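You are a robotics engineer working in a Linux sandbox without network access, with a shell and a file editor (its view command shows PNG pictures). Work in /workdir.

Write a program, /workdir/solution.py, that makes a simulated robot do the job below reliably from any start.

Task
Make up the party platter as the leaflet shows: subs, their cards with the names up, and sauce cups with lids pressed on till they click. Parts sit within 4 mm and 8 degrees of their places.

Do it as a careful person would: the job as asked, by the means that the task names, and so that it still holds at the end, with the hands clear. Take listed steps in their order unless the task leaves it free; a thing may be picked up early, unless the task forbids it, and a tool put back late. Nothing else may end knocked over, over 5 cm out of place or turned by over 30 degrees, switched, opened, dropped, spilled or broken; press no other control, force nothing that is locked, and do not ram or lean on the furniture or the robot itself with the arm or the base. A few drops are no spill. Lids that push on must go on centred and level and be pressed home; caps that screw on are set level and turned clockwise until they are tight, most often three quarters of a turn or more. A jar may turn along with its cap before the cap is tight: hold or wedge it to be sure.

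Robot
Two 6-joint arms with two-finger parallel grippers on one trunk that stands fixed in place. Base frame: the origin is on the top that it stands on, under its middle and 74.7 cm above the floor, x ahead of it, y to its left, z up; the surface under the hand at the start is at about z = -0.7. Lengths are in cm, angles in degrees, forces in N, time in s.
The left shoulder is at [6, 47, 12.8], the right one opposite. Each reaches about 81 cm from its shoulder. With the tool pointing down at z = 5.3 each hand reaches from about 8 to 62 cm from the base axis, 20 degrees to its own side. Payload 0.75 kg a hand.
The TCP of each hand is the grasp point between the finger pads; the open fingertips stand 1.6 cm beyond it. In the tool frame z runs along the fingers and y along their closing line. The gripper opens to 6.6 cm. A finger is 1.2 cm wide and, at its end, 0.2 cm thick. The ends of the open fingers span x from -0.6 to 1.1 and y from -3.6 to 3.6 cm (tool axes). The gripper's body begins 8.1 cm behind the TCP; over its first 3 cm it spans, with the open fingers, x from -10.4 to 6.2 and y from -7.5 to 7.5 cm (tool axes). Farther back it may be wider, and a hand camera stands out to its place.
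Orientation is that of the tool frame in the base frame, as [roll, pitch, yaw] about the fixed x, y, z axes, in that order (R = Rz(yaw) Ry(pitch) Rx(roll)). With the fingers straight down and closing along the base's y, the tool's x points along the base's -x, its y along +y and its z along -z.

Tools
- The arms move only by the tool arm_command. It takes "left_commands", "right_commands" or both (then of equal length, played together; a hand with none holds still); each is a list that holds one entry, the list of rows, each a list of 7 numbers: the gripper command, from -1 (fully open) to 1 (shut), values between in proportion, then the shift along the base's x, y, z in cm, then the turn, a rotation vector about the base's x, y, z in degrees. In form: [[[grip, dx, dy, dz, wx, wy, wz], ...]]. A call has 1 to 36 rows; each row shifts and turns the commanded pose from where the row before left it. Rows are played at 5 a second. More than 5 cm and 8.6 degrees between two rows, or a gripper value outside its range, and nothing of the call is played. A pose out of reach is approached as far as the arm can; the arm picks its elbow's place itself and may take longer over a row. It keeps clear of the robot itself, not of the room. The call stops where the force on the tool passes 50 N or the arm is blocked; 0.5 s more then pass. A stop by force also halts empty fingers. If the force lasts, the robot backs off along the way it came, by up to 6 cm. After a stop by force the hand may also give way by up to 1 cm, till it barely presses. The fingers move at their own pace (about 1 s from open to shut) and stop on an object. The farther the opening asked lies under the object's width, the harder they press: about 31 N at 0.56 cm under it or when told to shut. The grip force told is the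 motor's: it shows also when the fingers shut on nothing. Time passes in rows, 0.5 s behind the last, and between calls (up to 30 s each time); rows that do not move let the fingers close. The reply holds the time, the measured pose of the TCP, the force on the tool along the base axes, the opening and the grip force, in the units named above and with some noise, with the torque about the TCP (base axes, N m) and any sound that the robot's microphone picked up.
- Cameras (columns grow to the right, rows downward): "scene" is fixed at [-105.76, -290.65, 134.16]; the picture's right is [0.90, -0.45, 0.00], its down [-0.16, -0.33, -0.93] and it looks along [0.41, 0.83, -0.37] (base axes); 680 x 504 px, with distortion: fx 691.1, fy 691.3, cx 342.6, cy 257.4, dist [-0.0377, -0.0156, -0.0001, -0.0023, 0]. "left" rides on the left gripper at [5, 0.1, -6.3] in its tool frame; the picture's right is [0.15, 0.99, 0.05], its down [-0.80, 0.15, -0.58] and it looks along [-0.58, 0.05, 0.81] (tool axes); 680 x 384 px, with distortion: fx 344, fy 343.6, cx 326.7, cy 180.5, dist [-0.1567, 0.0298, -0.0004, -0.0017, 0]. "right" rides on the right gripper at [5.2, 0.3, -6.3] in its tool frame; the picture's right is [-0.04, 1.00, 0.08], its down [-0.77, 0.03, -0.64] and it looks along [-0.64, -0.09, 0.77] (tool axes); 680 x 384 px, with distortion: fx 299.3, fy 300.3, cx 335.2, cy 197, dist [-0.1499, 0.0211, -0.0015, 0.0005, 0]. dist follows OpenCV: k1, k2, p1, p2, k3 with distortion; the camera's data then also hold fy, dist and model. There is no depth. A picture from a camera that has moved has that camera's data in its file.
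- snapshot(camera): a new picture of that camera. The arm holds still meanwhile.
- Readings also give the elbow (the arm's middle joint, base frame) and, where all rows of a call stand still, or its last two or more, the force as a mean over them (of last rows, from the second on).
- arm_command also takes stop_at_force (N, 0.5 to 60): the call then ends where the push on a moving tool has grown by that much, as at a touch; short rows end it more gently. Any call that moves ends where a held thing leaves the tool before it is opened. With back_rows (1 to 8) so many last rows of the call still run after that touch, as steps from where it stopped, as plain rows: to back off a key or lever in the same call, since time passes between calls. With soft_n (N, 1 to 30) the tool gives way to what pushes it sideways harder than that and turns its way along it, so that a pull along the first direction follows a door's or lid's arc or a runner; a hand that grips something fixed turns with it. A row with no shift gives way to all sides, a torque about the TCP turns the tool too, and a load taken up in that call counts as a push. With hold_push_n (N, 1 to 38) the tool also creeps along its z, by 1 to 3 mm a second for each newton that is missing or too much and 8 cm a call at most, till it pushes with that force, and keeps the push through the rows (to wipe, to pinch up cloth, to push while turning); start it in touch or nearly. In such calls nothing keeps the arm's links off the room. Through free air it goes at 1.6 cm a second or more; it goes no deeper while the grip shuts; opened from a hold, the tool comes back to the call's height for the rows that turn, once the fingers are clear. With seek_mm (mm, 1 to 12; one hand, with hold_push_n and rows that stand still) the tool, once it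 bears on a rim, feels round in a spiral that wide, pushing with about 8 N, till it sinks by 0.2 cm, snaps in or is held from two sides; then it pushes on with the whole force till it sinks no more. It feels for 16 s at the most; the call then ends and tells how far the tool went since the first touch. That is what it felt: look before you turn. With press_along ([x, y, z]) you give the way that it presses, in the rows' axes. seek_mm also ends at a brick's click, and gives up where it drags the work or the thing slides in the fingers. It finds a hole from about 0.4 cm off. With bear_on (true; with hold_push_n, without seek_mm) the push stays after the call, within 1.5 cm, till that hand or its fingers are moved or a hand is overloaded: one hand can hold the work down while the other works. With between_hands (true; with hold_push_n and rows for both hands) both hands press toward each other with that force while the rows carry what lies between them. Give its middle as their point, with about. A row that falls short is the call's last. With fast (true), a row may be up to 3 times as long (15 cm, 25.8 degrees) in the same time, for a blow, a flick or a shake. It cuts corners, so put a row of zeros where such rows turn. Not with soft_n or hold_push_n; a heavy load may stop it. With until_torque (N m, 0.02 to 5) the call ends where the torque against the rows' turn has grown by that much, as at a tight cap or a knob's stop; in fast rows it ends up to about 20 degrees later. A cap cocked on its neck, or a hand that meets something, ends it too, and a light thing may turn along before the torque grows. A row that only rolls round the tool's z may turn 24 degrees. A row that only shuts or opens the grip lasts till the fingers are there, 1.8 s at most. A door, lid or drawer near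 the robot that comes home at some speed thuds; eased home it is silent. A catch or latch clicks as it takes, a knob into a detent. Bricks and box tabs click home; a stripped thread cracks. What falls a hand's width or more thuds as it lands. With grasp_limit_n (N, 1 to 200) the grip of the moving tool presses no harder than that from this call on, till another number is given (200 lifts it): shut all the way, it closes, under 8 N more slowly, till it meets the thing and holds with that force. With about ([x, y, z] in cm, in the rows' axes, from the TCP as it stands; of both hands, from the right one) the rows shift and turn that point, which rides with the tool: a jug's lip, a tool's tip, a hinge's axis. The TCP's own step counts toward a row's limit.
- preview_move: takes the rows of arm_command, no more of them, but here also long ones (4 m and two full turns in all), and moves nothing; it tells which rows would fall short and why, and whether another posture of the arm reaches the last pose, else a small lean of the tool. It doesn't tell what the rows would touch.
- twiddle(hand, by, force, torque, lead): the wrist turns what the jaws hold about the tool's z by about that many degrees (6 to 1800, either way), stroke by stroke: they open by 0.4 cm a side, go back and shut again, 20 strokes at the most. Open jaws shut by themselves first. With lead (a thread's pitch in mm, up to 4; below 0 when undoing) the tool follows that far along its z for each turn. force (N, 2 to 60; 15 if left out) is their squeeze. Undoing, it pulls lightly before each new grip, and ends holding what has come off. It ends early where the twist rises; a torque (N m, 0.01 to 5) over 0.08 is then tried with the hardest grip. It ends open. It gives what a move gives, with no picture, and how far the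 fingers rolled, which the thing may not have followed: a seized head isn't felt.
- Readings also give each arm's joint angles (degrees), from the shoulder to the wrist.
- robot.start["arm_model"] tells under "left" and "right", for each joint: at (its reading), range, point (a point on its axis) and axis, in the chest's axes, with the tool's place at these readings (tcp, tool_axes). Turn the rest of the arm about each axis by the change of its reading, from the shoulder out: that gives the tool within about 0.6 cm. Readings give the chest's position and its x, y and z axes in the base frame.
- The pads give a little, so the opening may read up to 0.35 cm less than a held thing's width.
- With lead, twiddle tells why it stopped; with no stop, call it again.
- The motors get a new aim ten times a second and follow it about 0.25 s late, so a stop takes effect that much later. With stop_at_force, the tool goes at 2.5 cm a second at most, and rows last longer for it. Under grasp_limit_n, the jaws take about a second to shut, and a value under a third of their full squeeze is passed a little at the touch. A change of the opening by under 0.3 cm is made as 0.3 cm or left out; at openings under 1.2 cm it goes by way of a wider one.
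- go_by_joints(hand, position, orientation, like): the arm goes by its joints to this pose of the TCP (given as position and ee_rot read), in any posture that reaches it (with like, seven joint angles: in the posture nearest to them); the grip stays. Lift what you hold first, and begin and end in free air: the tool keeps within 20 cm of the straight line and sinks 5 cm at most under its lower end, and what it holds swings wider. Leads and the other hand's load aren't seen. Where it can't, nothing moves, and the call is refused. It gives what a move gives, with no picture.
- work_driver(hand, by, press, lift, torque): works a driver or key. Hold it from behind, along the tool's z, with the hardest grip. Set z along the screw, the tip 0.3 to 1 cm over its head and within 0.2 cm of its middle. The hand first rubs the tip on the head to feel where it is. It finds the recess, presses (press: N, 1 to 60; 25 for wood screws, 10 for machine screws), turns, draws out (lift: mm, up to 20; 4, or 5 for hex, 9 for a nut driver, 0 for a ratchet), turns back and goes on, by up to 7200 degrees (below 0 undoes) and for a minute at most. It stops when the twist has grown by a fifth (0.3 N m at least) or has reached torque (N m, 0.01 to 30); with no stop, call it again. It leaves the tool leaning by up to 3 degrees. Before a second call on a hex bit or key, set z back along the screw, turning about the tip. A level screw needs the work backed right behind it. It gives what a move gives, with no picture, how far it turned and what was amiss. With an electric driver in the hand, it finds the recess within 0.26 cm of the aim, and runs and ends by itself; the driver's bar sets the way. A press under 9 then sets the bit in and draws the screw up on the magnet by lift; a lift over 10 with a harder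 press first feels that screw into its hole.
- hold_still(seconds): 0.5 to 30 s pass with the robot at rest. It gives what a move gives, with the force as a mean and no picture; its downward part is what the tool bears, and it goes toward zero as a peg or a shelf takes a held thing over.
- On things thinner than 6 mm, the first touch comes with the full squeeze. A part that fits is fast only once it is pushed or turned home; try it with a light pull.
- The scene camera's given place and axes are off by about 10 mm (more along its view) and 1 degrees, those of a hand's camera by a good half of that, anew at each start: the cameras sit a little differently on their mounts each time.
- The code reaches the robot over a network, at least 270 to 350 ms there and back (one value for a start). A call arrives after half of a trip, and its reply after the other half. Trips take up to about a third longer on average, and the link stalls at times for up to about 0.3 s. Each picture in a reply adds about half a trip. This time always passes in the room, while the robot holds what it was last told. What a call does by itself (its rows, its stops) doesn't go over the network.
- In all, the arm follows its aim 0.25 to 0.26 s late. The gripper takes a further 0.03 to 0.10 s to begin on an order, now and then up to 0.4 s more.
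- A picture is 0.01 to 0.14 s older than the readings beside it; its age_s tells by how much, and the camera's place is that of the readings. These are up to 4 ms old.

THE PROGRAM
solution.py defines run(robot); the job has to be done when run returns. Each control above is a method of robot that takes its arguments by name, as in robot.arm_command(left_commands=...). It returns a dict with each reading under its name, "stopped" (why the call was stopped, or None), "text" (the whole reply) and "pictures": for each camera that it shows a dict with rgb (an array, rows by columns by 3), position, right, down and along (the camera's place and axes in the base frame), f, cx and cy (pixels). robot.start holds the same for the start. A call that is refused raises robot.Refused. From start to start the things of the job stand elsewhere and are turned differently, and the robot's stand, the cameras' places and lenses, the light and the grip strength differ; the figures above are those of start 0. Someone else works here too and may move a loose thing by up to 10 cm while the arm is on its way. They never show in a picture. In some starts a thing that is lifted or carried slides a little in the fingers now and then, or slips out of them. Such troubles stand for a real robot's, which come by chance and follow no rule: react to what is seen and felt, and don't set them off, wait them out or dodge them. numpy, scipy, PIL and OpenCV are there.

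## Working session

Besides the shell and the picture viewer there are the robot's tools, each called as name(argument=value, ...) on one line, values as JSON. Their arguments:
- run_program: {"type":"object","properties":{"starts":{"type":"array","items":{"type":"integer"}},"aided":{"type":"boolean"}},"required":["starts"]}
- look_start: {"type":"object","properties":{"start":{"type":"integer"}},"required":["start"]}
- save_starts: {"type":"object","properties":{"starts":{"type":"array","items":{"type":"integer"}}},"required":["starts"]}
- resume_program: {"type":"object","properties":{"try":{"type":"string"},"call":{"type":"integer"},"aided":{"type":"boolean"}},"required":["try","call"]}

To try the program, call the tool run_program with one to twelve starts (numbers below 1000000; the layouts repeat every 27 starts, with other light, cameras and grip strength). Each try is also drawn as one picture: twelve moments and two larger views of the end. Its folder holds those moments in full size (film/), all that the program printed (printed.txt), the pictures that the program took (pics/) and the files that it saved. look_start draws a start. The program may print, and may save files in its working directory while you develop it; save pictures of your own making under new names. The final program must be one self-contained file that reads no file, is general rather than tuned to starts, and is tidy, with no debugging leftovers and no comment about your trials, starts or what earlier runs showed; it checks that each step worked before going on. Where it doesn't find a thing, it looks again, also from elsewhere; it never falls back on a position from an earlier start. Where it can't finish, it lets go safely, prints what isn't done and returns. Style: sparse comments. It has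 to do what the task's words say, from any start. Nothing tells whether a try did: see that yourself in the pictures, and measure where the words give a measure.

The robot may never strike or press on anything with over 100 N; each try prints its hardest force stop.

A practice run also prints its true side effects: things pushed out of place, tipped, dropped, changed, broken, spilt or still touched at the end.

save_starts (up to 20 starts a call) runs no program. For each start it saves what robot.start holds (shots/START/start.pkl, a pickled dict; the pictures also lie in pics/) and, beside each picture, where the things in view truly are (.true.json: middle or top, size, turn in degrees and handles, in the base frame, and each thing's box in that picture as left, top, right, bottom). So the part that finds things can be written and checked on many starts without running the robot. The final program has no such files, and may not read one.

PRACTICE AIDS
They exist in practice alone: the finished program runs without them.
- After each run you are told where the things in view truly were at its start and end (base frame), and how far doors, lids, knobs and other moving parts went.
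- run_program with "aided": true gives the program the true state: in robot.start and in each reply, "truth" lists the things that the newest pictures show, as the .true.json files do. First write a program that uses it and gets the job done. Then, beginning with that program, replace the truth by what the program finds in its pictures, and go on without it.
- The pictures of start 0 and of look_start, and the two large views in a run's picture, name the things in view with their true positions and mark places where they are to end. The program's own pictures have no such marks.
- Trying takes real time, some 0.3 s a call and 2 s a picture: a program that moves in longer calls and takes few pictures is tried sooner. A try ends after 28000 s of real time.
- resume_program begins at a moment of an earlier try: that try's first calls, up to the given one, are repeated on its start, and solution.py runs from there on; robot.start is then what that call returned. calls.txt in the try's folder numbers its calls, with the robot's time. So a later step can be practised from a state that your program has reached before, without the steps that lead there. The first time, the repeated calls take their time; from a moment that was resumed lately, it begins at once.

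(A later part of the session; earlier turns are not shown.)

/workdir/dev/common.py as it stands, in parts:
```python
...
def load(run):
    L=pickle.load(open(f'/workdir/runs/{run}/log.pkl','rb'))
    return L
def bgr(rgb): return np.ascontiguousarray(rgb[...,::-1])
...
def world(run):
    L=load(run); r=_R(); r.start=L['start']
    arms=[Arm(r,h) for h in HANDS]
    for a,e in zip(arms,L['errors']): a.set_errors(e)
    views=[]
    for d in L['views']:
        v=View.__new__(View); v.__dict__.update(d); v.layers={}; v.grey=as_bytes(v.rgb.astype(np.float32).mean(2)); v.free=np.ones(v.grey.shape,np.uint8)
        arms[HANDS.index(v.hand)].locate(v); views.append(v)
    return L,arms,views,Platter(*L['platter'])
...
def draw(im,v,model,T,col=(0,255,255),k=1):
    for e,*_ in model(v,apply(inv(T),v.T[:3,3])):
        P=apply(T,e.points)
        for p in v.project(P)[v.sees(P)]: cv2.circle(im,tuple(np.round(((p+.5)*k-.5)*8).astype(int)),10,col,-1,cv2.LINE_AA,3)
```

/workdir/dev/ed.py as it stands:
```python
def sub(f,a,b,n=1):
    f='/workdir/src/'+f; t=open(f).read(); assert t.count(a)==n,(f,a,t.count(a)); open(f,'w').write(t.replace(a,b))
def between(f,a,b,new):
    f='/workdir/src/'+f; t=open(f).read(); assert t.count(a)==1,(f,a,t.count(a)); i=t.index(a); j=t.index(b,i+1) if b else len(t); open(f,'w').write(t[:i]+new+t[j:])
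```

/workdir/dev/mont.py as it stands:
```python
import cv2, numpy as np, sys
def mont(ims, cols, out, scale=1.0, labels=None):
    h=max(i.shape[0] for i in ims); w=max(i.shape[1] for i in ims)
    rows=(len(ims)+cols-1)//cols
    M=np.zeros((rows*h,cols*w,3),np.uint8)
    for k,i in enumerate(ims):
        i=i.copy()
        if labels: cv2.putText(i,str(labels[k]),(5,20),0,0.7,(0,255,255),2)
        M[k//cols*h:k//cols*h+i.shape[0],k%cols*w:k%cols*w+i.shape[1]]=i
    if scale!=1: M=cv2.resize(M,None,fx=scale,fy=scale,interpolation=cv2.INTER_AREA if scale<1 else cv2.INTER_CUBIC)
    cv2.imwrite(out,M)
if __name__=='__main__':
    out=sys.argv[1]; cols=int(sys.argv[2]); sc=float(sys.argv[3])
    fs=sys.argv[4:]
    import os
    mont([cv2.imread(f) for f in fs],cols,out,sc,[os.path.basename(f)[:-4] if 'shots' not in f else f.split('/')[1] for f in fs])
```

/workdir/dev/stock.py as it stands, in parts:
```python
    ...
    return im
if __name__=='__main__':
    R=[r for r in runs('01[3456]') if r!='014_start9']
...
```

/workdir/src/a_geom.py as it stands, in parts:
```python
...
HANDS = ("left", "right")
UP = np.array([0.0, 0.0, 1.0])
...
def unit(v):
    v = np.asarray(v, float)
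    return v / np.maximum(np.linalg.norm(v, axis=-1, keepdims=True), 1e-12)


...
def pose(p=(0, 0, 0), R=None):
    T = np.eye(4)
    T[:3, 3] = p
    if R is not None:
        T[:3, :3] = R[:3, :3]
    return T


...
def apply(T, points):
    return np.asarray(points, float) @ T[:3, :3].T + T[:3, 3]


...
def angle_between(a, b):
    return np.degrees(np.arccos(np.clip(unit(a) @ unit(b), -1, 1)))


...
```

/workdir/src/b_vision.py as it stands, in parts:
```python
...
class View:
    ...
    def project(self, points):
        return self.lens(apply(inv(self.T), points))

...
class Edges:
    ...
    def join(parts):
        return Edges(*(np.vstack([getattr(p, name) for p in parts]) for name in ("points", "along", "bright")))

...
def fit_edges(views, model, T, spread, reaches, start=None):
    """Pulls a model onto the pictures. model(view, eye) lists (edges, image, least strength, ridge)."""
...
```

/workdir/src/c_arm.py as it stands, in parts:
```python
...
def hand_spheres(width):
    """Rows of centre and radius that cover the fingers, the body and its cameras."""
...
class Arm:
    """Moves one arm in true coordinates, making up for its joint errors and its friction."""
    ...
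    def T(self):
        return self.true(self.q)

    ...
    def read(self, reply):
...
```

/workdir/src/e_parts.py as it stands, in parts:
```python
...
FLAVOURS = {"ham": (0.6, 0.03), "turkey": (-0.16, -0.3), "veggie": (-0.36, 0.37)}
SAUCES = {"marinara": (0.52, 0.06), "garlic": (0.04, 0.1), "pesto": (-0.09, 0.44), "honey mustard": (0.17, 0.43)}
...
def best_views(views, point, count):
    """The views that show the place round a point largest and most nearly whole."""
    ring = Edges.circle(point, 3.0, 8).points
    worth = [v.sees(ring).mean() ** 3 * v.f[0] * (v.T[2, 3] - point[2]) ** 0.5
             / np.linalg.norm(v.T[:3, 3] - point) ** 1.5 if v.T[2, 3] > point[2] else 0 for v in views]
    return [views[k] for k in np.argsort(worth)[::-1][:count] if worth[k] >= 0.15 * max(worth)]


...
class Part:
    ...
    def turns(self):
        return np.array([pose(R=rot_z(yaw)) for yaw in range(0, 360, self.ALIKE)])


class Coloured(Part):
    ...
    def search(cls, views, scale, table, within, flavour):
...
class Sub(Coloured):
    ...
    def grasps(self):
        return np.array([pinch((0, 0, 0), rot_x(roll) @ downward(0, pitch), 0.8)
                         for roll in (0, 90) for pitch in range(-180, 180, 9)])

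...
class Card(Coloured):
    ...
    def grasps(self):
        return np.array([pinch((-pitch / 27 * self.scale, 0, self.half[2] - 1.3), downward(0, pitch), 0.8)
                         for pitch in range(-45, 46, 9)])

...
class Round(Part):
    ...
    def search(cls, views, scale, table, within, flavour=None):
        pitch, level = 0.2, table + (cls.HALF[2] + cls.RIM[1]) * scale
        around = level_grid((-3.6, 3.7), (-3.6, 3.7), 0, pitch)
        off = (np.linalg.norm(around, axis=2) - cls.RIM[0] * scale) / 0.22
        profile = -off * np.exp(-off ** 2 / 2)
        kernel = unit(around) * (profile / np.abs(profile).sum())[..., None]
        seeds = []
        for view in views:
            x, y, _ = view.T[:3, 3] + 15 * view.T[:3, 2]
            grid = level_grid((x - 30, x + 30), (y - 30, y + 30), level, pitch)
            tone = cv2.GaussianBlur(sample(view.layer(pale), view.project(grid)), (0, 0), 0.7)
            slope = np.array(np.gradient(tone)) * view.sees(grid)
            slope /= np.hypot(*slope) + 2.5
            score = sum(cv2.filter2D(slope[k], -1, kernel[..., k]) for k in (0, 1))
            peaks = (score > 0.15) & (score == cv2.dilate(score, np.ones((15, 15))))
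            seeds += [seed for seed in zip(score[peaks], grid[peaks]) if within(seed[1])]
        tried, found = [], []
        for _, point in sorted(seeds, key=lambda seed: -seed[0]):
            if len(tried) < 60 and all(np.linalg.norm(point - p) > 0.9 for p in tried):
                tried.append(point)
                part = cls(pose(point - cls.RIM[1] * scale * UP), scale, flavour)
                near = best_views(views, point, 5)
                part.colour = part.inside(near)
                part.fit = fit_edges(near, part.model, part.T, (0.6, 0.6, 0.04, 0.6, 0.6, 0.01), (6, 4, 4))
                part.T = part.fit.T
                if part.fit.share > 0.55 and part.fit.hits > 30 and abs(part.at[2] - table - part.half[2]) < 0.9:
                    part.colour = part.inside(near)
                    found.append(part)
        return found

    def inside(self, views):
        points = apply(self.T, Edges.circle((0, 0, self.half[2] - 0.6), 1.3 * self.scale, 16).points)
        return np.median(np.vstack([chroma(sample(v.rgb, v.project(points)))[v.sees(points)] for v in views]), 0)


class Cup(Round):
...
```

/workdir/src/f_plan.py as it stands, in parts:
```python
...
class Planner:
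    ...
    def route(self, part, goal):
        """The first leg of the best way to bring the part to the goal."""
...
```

View /tmp/m.png

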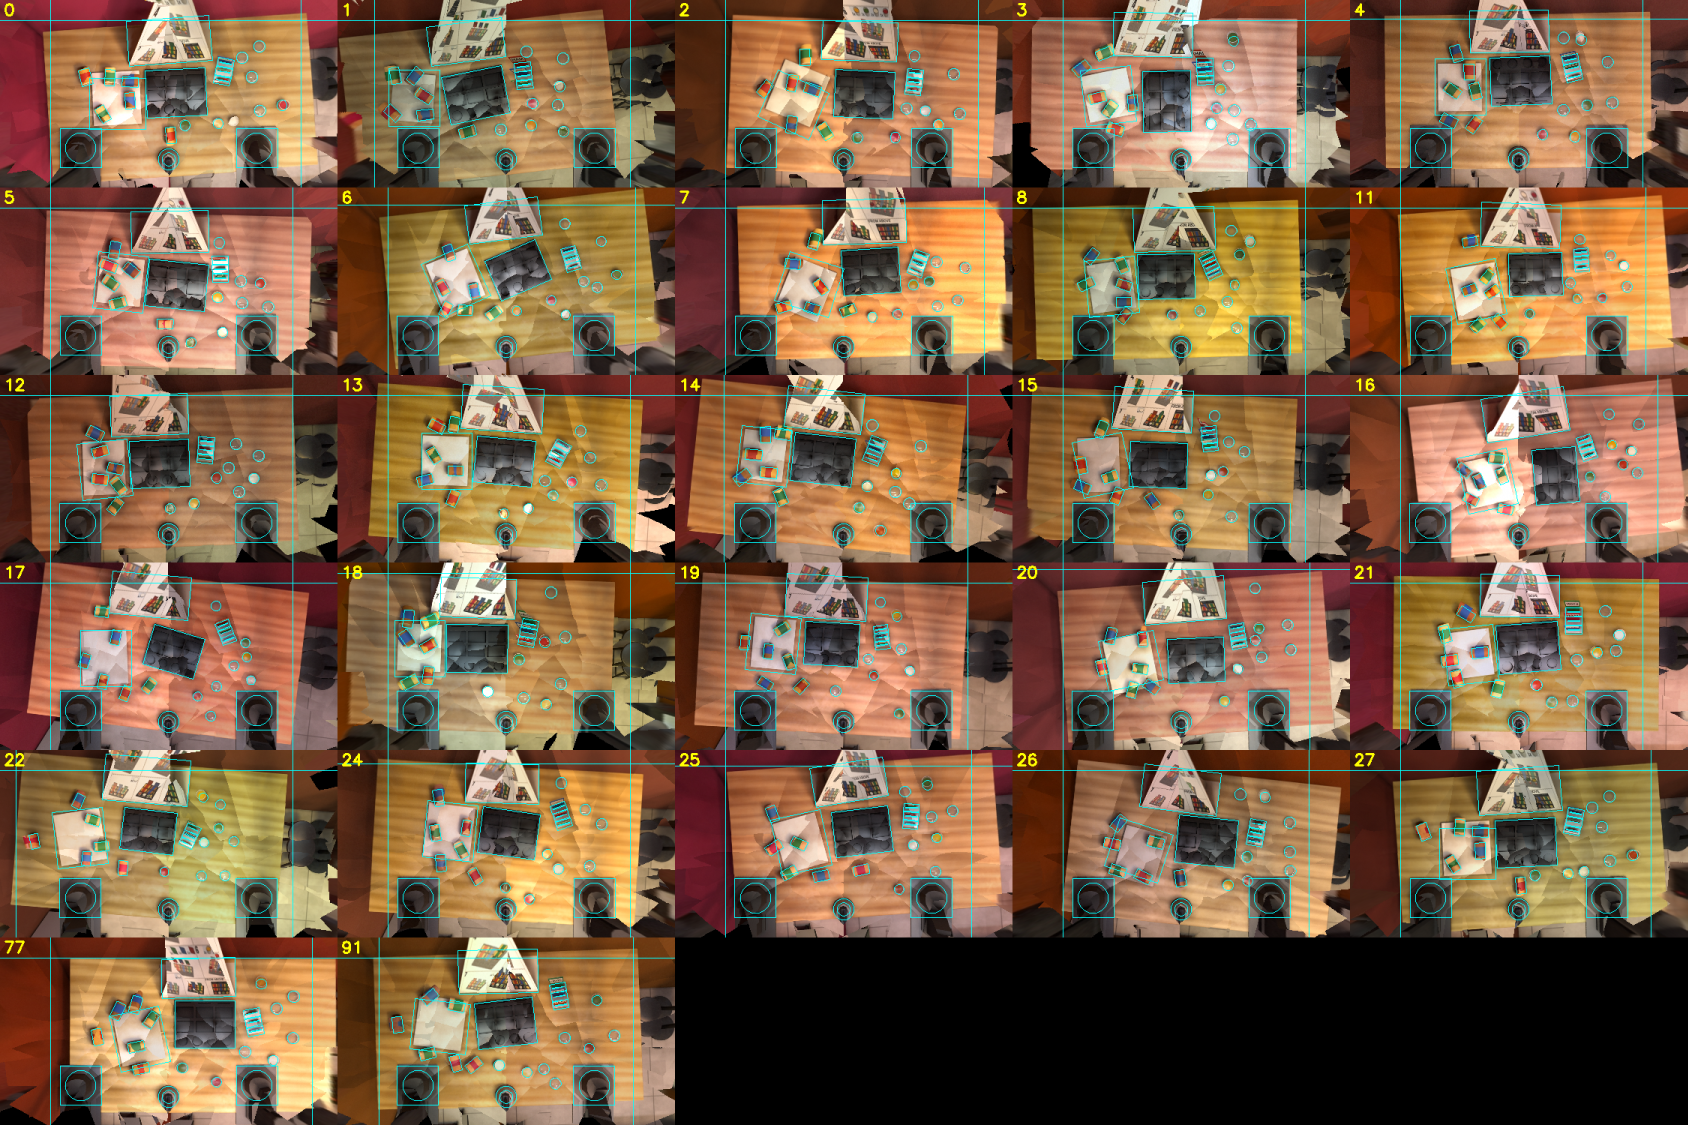

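```bash
cd /workdir/dev; cat > t.py <<'E'
from common import *
L,arms,views,pl=world('016_start0')
w=lambda q: np.hypot(*(q[:2]-(19.7,-35)))<5
for K in (Cup,Lid):
    for p in K.search(views,pl.scale,pl.table,w): print(p,p.at,p.fit.share,p.fit.hits,p.colour)
for p in Cup.search(views,pl.scale,pl.table,lambda q:True): print(p,p.at,p.fit.share,p.fit.hits,p.colour)
c=Cup(pose((20,-34.7,pl.table+1.8*pl.scale)),pl.scale); near=best_views(views,c.at,5); c.colour=c.inside(near)
f=fit_edges(near,c.model,c.T,(.6,.6,.04,.6,.6,.01),(10,6,4,4)); print(f.T[:3,3],f.share,f.hits,c.colour)
ims=[]
for v in near:
    im=cv2.resize(bgr(v.rgb),None,fx=2,fy=2); draw(im,v,c.model,f.T,(255,0,0),2); x,y=(v.project(c.at)*2).astype(int); ims.append(im[max(y-130,0):y+130,max(x-130,0):x+130])
mont(ims,5,'/tmp/m.png')
E
python3 t.py
```

```text
sauce cup [ 20.02 -34.78   0.97] 0.9945945945945946 184 [0.03 0.07]
sauce cup [18.03 -8.86  0.96] 1.0 240 [0.   0.39]
sauce cup [ 19.07 -26.5    0.99] 1.0 240 [0.26 0.42]
sauce cup [ 28.83 -60.5    0.9 ] 1.0 240 [ 0.61 -0.02]
[ 20.02 -34.78   0.97] 0.9945945945945946 184 [0.03 0.07]
```

View /tmp/m.png

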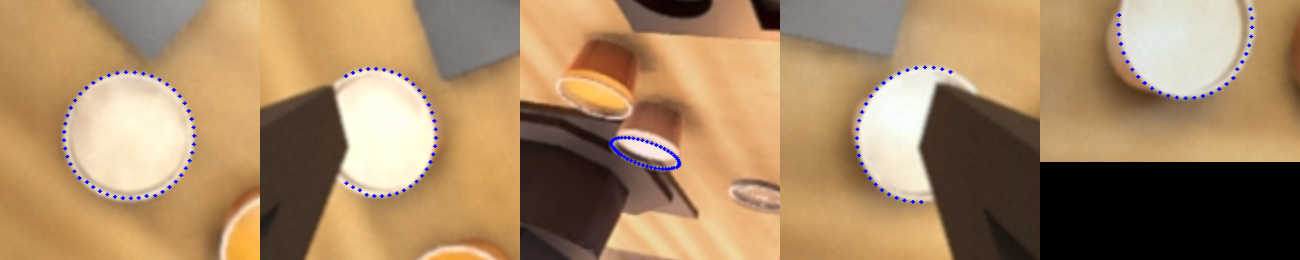

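```bash
cd /workdir/dev; python3 - <<'E'
from ed import *
sub('e_parts.py','''            if len(tried) < 60 and all(np.linalg.norm(point - p) > 0.9 for p in tried):
''','''            claimed = any(np.linalg.norm(point - part.at) < 5 for part in found if part.fit.share > 0.9)
            if len(tried) < 150 and not claimed and all(np.linalg.norm(point - p) > 0.6 for p in tried):
''')
t=open('/workdir/src/e_parts.py').read()
open('/tmp/e.py','w').write(t.replace("                    part.colour = part.inside(near)\n                    found","                    part.colour = part.inside(near); part.rank=(len(tried),round(_,2))\n                    found"))
E
cat > t.py <<'E'
from common import *
import time
exec(open('/tmp/e.py').read())
for run in ['016_start0','014_start16','015_start26','013_start3']:
    L,arms,views,pl=world(run); j=pickle.load(open(f'/tmp/stock/{run.split("start")[1]}.pkl','rb'))
    for K in (Cup,Lid):
        t=time.time(); print(run,[(p.rank,round(p.fit.share,2)) for p in K.search(views,pl.scale,pl.table,j.on_table)],round(time.time()-t,1))
E
python3 t.py | sed 's/np.float32//g'
```

```text
016_start0 [((1, (0.81)), 1.0), ((2, (0.81)), 1.0), ((3, (0.8)), 1.0)] 6.1
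016_start0 [((1, (0.83)), 1.0), ((2, (0.83)), 0.99), ((3, (0.8)), 1.0), ((4, (0.79)), 1.0)] 5.6
014_start16 [((1, (0.71)), 1.0), ((2, (0.7)), 1.0), ((3, (0.69)), 1.0), ((20, (0.38)), 0.94)] 6.0
014_start16 [((1, (0.72)), 1.0), ((4, (0.7)), 0.94), ((6, (0.68)), 0.99), ((11, (0.66)), 0.76)] 5.0
015_start26 [((1, (0.76)), 1.0), ((2, (0.75)), 1.0), ((3, (0.74)), 1.0), ((25, (0.38)), 0.99)] 5.7
015_start26 [((2, (0.74)), 1.0), ((9, (0.7)), 1.0), ((10, (0.7)), 0.97), ((14, (0.67)), 0.88)] 5.4
013_start3 [((1, (0.77)), 0.9), ((2, (0.76)), 1.0), ((4, (0.67)), 1.0), ((32, (0.37)), 0.95)] 6.1
013_start3 [((1, (0.77)), 1.0), ((3, (0.73)), 0.94), ((4, (0.72)), 1.0), ((8, (0.65)), 0.98)] 5.2
```

```bash
cd /workdir/dev; cat > t2.py <<'E'
from common import *
exec(open('/tmp/e.py').read().replace('< 150','< 1500'))
L,arms,views,pl=world('016_start0')
print([(p.rank,round(p.fit.share,2)) for p in Cup.search(views,pl.scale,pl.table,lambda q: np.hypot(*(q[:2]-(19.7,-35)))<5)])
print([(p.rank,round(p.fit.share,2)) for p in Cup.search(views,pl.scale,pl.table,lambda q: True)])
E
python3 t2.py | sed 's/np.float32//g'
```

```text
[((2, (0.2)), 0.99)]
[((1, (0.81)), 1.0), ((2, (0.81)), 1.0), ((3, (0.8)), 1.0), ((194, (0.2)), 0.99)]
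```

```bash
cd /workdir/dev; python3 - <<'E'
from ed import *
sub('e_parts.py','''        profile = -off * np.exp(-off ** 2 / 2)
        kernel = unit(around) * (profile / np.abs(profile).sum())[..., None]
''','''        ring, disc = -off * np.exp(-off ** 2 / 2), -np.exp(-(off - 0.5) ** 2 / 2)
        kernels = [unit(around) * (profile / np.abs(profile).sum())[..., None] for profile in (ring, disc)[:1 + (cls is Cup)]]
''')
sub('e_parts.py','''            score = sum(cv2.filter2D(slope[k], -1, kernel[..., k]) for k in (0, 1))
''','''            score = np.max([sum(cv2.filter2D(slope[k], -1, kernel[..., k]) for k in (0, 1)) for kernel in kernels], 0)
''')
sub('e_parts.py','< 150 and not','< 100 and not')
t=open('/workdir/src/e_parts.py').read()
open('/tmp/e.py','w').write(t.replace("                    part.colour = part.inside(near)\n                    found","                    part.colour = part.inside(near); part.rank=(len(tried),round(_,2))\n                    found"))
E
python3 t.py | sed 's/np.float32//g' | awk 'NR%2'; rm /tmp/stock/0.pkl;  python3 stock.py | grep -v " 17$"
```

```text
016_start0 [((1, (0.81)), 1.0), ((2, (0.81)), 1.0), ((3, (0.8)), 0.99), ((4, (0.8)), 1.0)] 4.6
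014_start16 [((1, (0.71)), 1.0), ((2, (0.7)), 1.0), ((3, (0.69)), 1.0), ((11, (0.6)), 0.87)] 4.4
015_start26 [((1, (0.76)), 1.0), ((2, (0.75)), 1.0), ((3, (0.74)), 0.99), ((4, (0.74)), 1.0)] 4.5
013_start3 [((1, (0.77)), 0.9), ((2, (0.76)), 1.0), ((4, (0.67)), 1.0), ((6, (0.66)), 0.96)] 4.6
016_start0 True
```

```bash
cd /workdir/dev; ls /tmp/stock | wc -l; cat > plan1.py <<'E'
from common import *
import multiprocessing as mp, time
cv2.setNumThreads(1)
def one(n):
    j=pickle.load(open(f'/tmp/stock/{n}.pkl','rb')); pl=j.platter; s=pl.scale; t0=time.time(); out=[]
    seat=lambda K,c,dz=0: pl.T@pose((np.array(c)+(K.HALF[2]-pl.DEPTH+dz)*UP)*s)
    steps=[[(Sub,f,seat(Sub,c)) for c in col] for f,col in zip(FLAVOURS,pl.POCKETS)]+[[(Card,f,seat(Card,c)) for f,c in zip(FLAVOURS,pl.SLOTS)]]
    steps+=[[(Cup,f,seat(Cup,c))] for f,c in zip(SAUCES,pl.WELLS)]+[[(Lid,None,seat(Cup,c,1.85))] for c in pl.WELLS]
    for step in steps:
        while step:
            legs=[min((j.route(p,g) for p in j.parts if isinstance(p,K) and p.flavour==f and p.seat is None),key=lambda l:l.cost) for K,f,g in step[:1]]
            k=np.argmax([l.cost for l in legs]); leg=legs[k]; K,f,g=step.pop(k); p=leg.part; w=K.__name__[:2]+f'{leg.cost:.0f}:'
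            for _ in range(5):
                T=p.T@leg.grasp
                w+=leg.arm.name[0].upper()+f'{angle_between(T[:3,2],-UP)*-np.sign(T[2,0]):.0f}'
                if leg.stop is None: w+='H'; break
                if leg.last or leg.cost>99: break
                p.T=leg.stop; w+='w'*int(leg.stop[2,3]>pl.table+4.25*s); leg=j.route(p,g)
            p.T=g; p.seat=1; out.append(w.replace('-0','0'))
    return f'{n} {time.time()-t0:.0f}s '+' '.join(out)
if __name__=='__main__':
    with mp.Pool(2) as pool:
        for o in pool.imap(one,sys.argv[1:] or sorted(int(f[:-4]) for f in os.listdir('/tmp/stock'))): print(o,flush=True)
E
time python3 plan1.py
```

```text
27
0 1s Su1:L0 Su2:L24 Su2:L-18 Su2:L9 Su5:L-1R0 Su5:L0R0 Ca3:R-36 Ca1:R-9 Ca0:R1 Cu1:R9 Cu0:R0 Cu0:R0 Cu0:R0 Li1:R9 Li1:R0 Li1:R0 Li1:R0
1 1s Su1:L1 Su2:L10 Su1:L-1 Su1:L-1 Su1:L0 Su1:L0 Ca5:L-45 Ca3:L-36 Ca2:L-27 Cu2:L-27 Cu3:R-36 Cu2:R-9 Cu0:R0 Li1:L0 Li3:R-27 Li2:R-9 Li2:R-18
2 1s Su1:L8 Su1:L-1 Su5:L-1R0 Su3:L-7 Su1:R2 Su5:L-4R0 Ca1:R-18 Ca0:R0 Ca0:R-2 Cu0:R0 Cu0:R0 Cu1:R-1 Cu1:R-18 Li1:R0 Li1:R0 Li1:R0 Li1:R-1
3 0s Su1:L-2 Su1:L-9 Su1:L0 Su1:L-1 Su1:L1 Su2:L1 Ca8:R-45H Ca8:R-45H Cainf:L-45 Cu0:R1 Cu0:R0 Cu1:R9 Cu1:R9 Li1:R0 Li1:R1 Li1:R1 Li2:R-9
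4 1s Su3:L-26 Su5:L2R0 Su1:L-1 Su2:L-9 Su1:L0 Su1:L0 Ca0:R0 Ca0:R-1 Ca1:R-18 Cu1:R0 Cu2:R-18 Cu4:R-27 Cu5:R1L0 Li1:R0 Li2:R-18 Li3:R-27 Li7:R-18L9
5 1s Su1:L-2 Su4:L-11 Su2:L8 Su2:L9 Su5:L-1R0 Su5:L-27 Ca2:R-27 Ca1:R10 Ca0:R0 Cu1:R9 Cu1:R1 Cu1:R-1 Cu0:R0 Li1:R9 Li1:R0 Li1:R0 Li1:R0
6 1s Su1:L3 Su2:L2 Su3:L-12 Su5:L18 Su1:R0 Su7:L-27R0 Ca8:R-45H Ca5:R-44 Ca5:R-44 Cu1:R0 Cu1:R0 Cu1:R0 Cu1:R0 Li0:R0 Li0:R0 Li0:R0 Li2:R-9
7 1s Su3:L-27 Su3:L-9 Su5:R27 Su6:L-1R0 Su1:R1 Su7:L-8R0 Ca1:R-18 Ca0:R2 Ca0:R0 Cu1:R0 Cu1:R0 Cu1:R0 Cu1:R0 Li1:R-1 Li1:R0 Li1:R0 Li1:R0
8 0s Su1:L0 Su2:L8 Su1:L-1 Su2:L1 Su2:L-6 Su3:L9 Ca8:R-45H Ca6:R-45 Ca2:R-18 Cu1:L0 Cu2:R-19 Cu1:R0 Cu1:R0 Li1:L9 Li2:R-18 Li1:R0 Li1:R9
11 2s Su2:L4 Su4:L-1 Su5:L-1R0 Su23:L-45R-54 Su3:R-30 Su7:L0R0 Ca2:R-27 Ca1:R8 Ca0:R2 Cu1:R0 Cu1:R1 Cu1:R0 Cu1:R0 Li0:R-1 Li0:R-1 Li0:R-1 Li0:R0
12 0s Su1:L1 Su1:L1 Su2:L-9 Su4:L24 Su3:L-26 Su2:L7 Ca8:R-45H Ca3:R-37 Ca1:R-17 Cu3:R-27 Cu1:R9 Cu0:L0 Cu0:R0 Li3:R-27 Li1:R9 Li1:R0 Li1:R0
13 1s Su1:L-4 Su1:L-1 Su2:L-9 Su2:L1 Su5:L0R0 Su8:L-27 Ca8:R-45H Ca2:R-27 Ca1:R9 Cu3:R-27 Cu1:R10 Cu1:R0 Cu1:R0 Li3:R-27 Li1:R9 Li1:R0 Li1:R0
14 1s Su1:L1 Su1:L-1 Su1:L-2 Su5:L-9 Su2:L-18 Su1:L1 Ca8:R-45H Ca9:R-45H Ca2:R-26 Cu4:L-36 Cu2:L-18 Cu1:L0 Cu0:R0 Li5:R0L0 Li3:R-27 Li2:R-9 Li2:R-9
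15 1s Su1:L2 Su2:L11 Su1:L-1 Su2:L0 Su1:L9 Su3:L1 Ca8:R-45H Ca8:R-46H Ca2:R-27 Cu5:R0L0 Cu3:R-27 Cu1:L1 Cu1:R0 Li5:R0L0 Li3:R-27 Li1:R9 Li2:R-18
16 1s Su1:R-1 Su6:L0R0 Su5:L-1R0 Su6:L-2R0 Su2:R-16 Su6:L-4R0 Ca0:R0 Ca0:R-2 Ca0:R-1 Cu1:R1 Cu1:R1 Cu1:R1 Cu1:R0 Li0:R-1 Li1:R0 Li1:R-9 Li1:R9
17 1s Su2:L-4 Su3:L-1 Su3:L-28 Su4:L9 Su2:R-18 Su7:L1R0 Ca2:R-27 Ca1:R9 Ca0:R-1 Cu2:L-18 Cu1:R0 Cu1:R0 Cu1:R0 Li2:R-18 Li1:R0 Li0:R0 Li1:R9
18 1s Su1:L-1 Su1:L6 Su1:L2 Su1:L-11 Su2:L-11 Su2:L18 Ca5:L-45 Ca9:R-45H Ca5:R-45 Cu4:R0L0 Cu0:L1 Cu1:L9 Cu1:R0 Li1:L0 Li4:R-36 Li2:R-18 Li3:R-27
19 1s Su1:L1 Su3:L1 Su1:L-8 Su5:L-18 Su3:L-27 Su4:L9 Ca8:R-45H Ca5:R-46 Ca1:R-18 Cu3:L-27 Cu2:R-18 Cu1:R0 Cu1:R0 Li0:L0 Li2:R-18 Li1:R0 Li2:R-18
20 1s Su1:L1 Su2:L19 Su2:L-18 Su3:L-5 Su5:L-1R0 Su6:L0R0 Ca1:R-18 Ca0:R0 Ca0:R1 Cu1:R0 Cu1:R0 Cu1:R0 Cu1:R0 Li1:R0 Li1:R0 Li1:R0 Li3:R-27
21 1s Su1:L-6 Su1:L-1 Su3:L-27 Su3:L-18 Su5:L1R0 Su5:L0R0 Ca5:R-45 Ca2:R-27 Ca1:R1 Cu1:R9 Cu0:R-1 Cu0:R0 Cu0:R0 Li1:R9 Li1:R0 Li1:R0 Li1:R0
22 2s Su1:L7 Su24:L43L-54 Su1:L-3 Su3:L-2 Su2:L-19 Su3:L-1 Ca2:L-27 Ca7:L-45 Ca2:R-27 Cu1:L0 Cu4:R-36 Cu2:R-18 Cu2:R9 Li2:L-27 Li3:R-27 Li2:R-18 Li1:R0
24 1s Su1:L1 Su2:L1 Su2:L-16 Su2:L-2 Su5:L-3R0 Su6:L-2R0 Ca5:R-45 Ca2:R-16 Ca0:R-1 Cu1:L-9 Cu1:R0 Cu1:R0 Cu1:R0 Li2:R-18 Li1:R1 Li1:R0 Li2:R-18
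25 1s Su2:R-17 Su3:L-21 Su2:R9 Su6:L-5R0 Su5:L-2R0 Su6:L-1R0 Ca3:R-36 Ca1:R-18 Ca0:R1 Cu1:R0 Cu1:R0 Cu2:R-9 Cu1:R0 Li1:R0 Li1:R0 Li1:R-9 Li1:R9
26 1s Su2:L-16 Su2:L8 Su1:R2 Su5:L0R0 Su3:R-28 Su5:L-1R0 Ca1:R-9 Ca0:R1 Ca0:R0 Cu1:R0 Cu1:R-1 Cu0:R0 Cu0:R0 Li1:R0 Li1:R0 Li1:R-1 Li1:R0
27 2s Su1:L-1 Su20:L-43R-54 Su2:L-18 Su2:L9 Su5:L-2R0 Su5:L1R0 Ca3:R-36 Ca1:R-9 Ca0:R0 Cu1:R1 Cu0:R0 Cu0:R0 Cu0:R0 Li1:R9 Li1:R0 Li1:R0 Li1:R0
77 2s Su2:R-17 Su20:L37L-54 Su5:L-5R0 Su5:L-9R0 Su5:L-1R0 Su5:L-1R0 Ca1:R-9 Ca0:R2 Ca0:R1 Cu0:R1 Cu0:R0 Cu0:R-1 Cu1:R0 Li1:R-1 Li1:R0 Li1:R0 Li1:R-1
91 2s Su1:L0 Su1:L3 Su2:L8 Su20:L-46R-54 Su5:L1R0 Su6:L-36 Ca8:R-45H Ca3:R-36 Ca1:R-19 Cu2:R-18 Cu1:L1 Cu1:R0 Cu1:R0 Li2:R-17 Li1:R0 Li1:R0 Li1:R0
real	0m16.366s
user	0m28.156s
sys	0m1.836s
```

```bash
cd /workdir/dev; cat > t.py <<'E'
from common import *
c=Card(pose(),0.88); G=c.grasps(); A=hand_spheres(0.2); B=hand_spheres(2.2)
M=np.array([[ (np.linalg.norm(apply(g,A[:,:3])[:,None]-apply(c.turns()[1]@h,B[:,:3]),axis=2)-A[:,3:]-B[:,3]).min() for h in G[:5]] for g in G[:3]]); print(M)
M=np.array([[ (np.linalg.norm(apply(g,A[:,:3])[:,None]-apply(h,B[:,:3]),axis=2)-A[:,3:]-B[:,3]).min() for h in G[::-1][:5]] for g in G[:3]]); print(M)
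for n in (0,5,9,17,33,50,71):
    s=pickle.load(open(f'/workdir/shots/{n}/start.pkl','rb')); r=type('R',(),{})(); r.start=s
    print([ (Arm(r,h).given_mount[:3,3], Arm(r,h).given_mount[:3,2]) for h in HANDS])
E
python3 t.py | sed 's/array//g'
```

```text
[[ 1.43  1.25  0.39 -1.47 -3.28]
 [ 1.25  0.41 -1.45 -3.31 -3.9 ]
 [ 0.39 -1.45 -3.31 -4.01 -2.27]]
[[ 1.45  1.26  0.85 -0.23 -1.12]
 [ 1.25  1.08  0.09 -1.05 -3.73]
 [ 1.11  0.41 -1.   -3.71 -6.  ]]
[(([ 4.96, -0.02, -6.31]), ([-0.58,  0.05,  0.81])), (([ 5.27,  0.39, -6.27]), ([-0.64, -0.09,  0.76]))]
[(([ 4.77, -1.  , -6.55]), ([-0.64, -0.02,  0.76])), (([ 5.29,  0.75, -6.74]), ([-0.58, -0.07,  0.81]))]
[(([ 5.26,  0.01, -6.69]), ([-0.51,  0.07,  0.86])), (([ 4.8 ,  0.64, -6.55]), ([-0.56, -0.03,  0.83]))]
[(([ 5.4 , -0.66, -6.6 ]), ([-0.62,  0.05,  0.78])), (([ 5.44, -0.08, -6.39]), ([-0.62, -0.06,  0.78]))]
[(([ 5.44, -0.83, -6.78]), ([-0.55,  0.02,  0.83])), (([ 4.96,  0.55, -6.6 ]), ([-0.5 , -0.04,  0.86]))]
[(([ 5.55, -0.68, -6.77]), ([-0.54,  0.08,  0.84])), (([ 4.82,  0.88, -6.23]), ([-0.61, -0.03,  0.79]))]
[(([ 4.88, -0.27, -6.58]), ([-0.63, -0.01,  0.78])), (([ 4.95,  0.76, -6.26]), ([-0.57, -0.03,  0.82]))]
```

```bash
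cd /workdir/dev; ls ../src; grep -n "aslant" ../src/f_plan.py; tail -15 ../src/g_survey.py
```

```text
a_geom.py
b_vision.py
c_arm.py
d_platter.py
e_parts.py
f_plan.py
g_survey.py
x_e4.py
x_e5.py
x_e6.py
x_e7.py
x_exp1.py
x_exp2.py
x_exp3.py
x_harness.py
x_survey.py
120:            aslant = np.where(part.grasps()[:, 2, 2] > -0.75, 0, np.inf)
121:            totals = np.r_[totals, [first + aslant + Leg.COST + (there[0] + aslant).min(1)[::-1, None]]]
        T, cost = self.vantage(arm, point, distance, dislike)
        if cost > 60:
            raise Mishap("there is nowhere to look from")
        self.travel(arm, T)
        return arm.look()

    def read_leaflet(self):
        plan = self.leaflet.read_plan(self.views)
        for distance, arm in itertools.product((22, 30), self.arms[::-1]):
            if not plan:
                view = self.look_at(self.leaflet.plan_at()[:3, 3], distance, lambda Ts: 4 * Ts[:, 0, 0], arm)
                plan = self.leaflet.read_plan([view])
        if not plan:
            raise Failure("the leaflet can't be read")
        return plan
```

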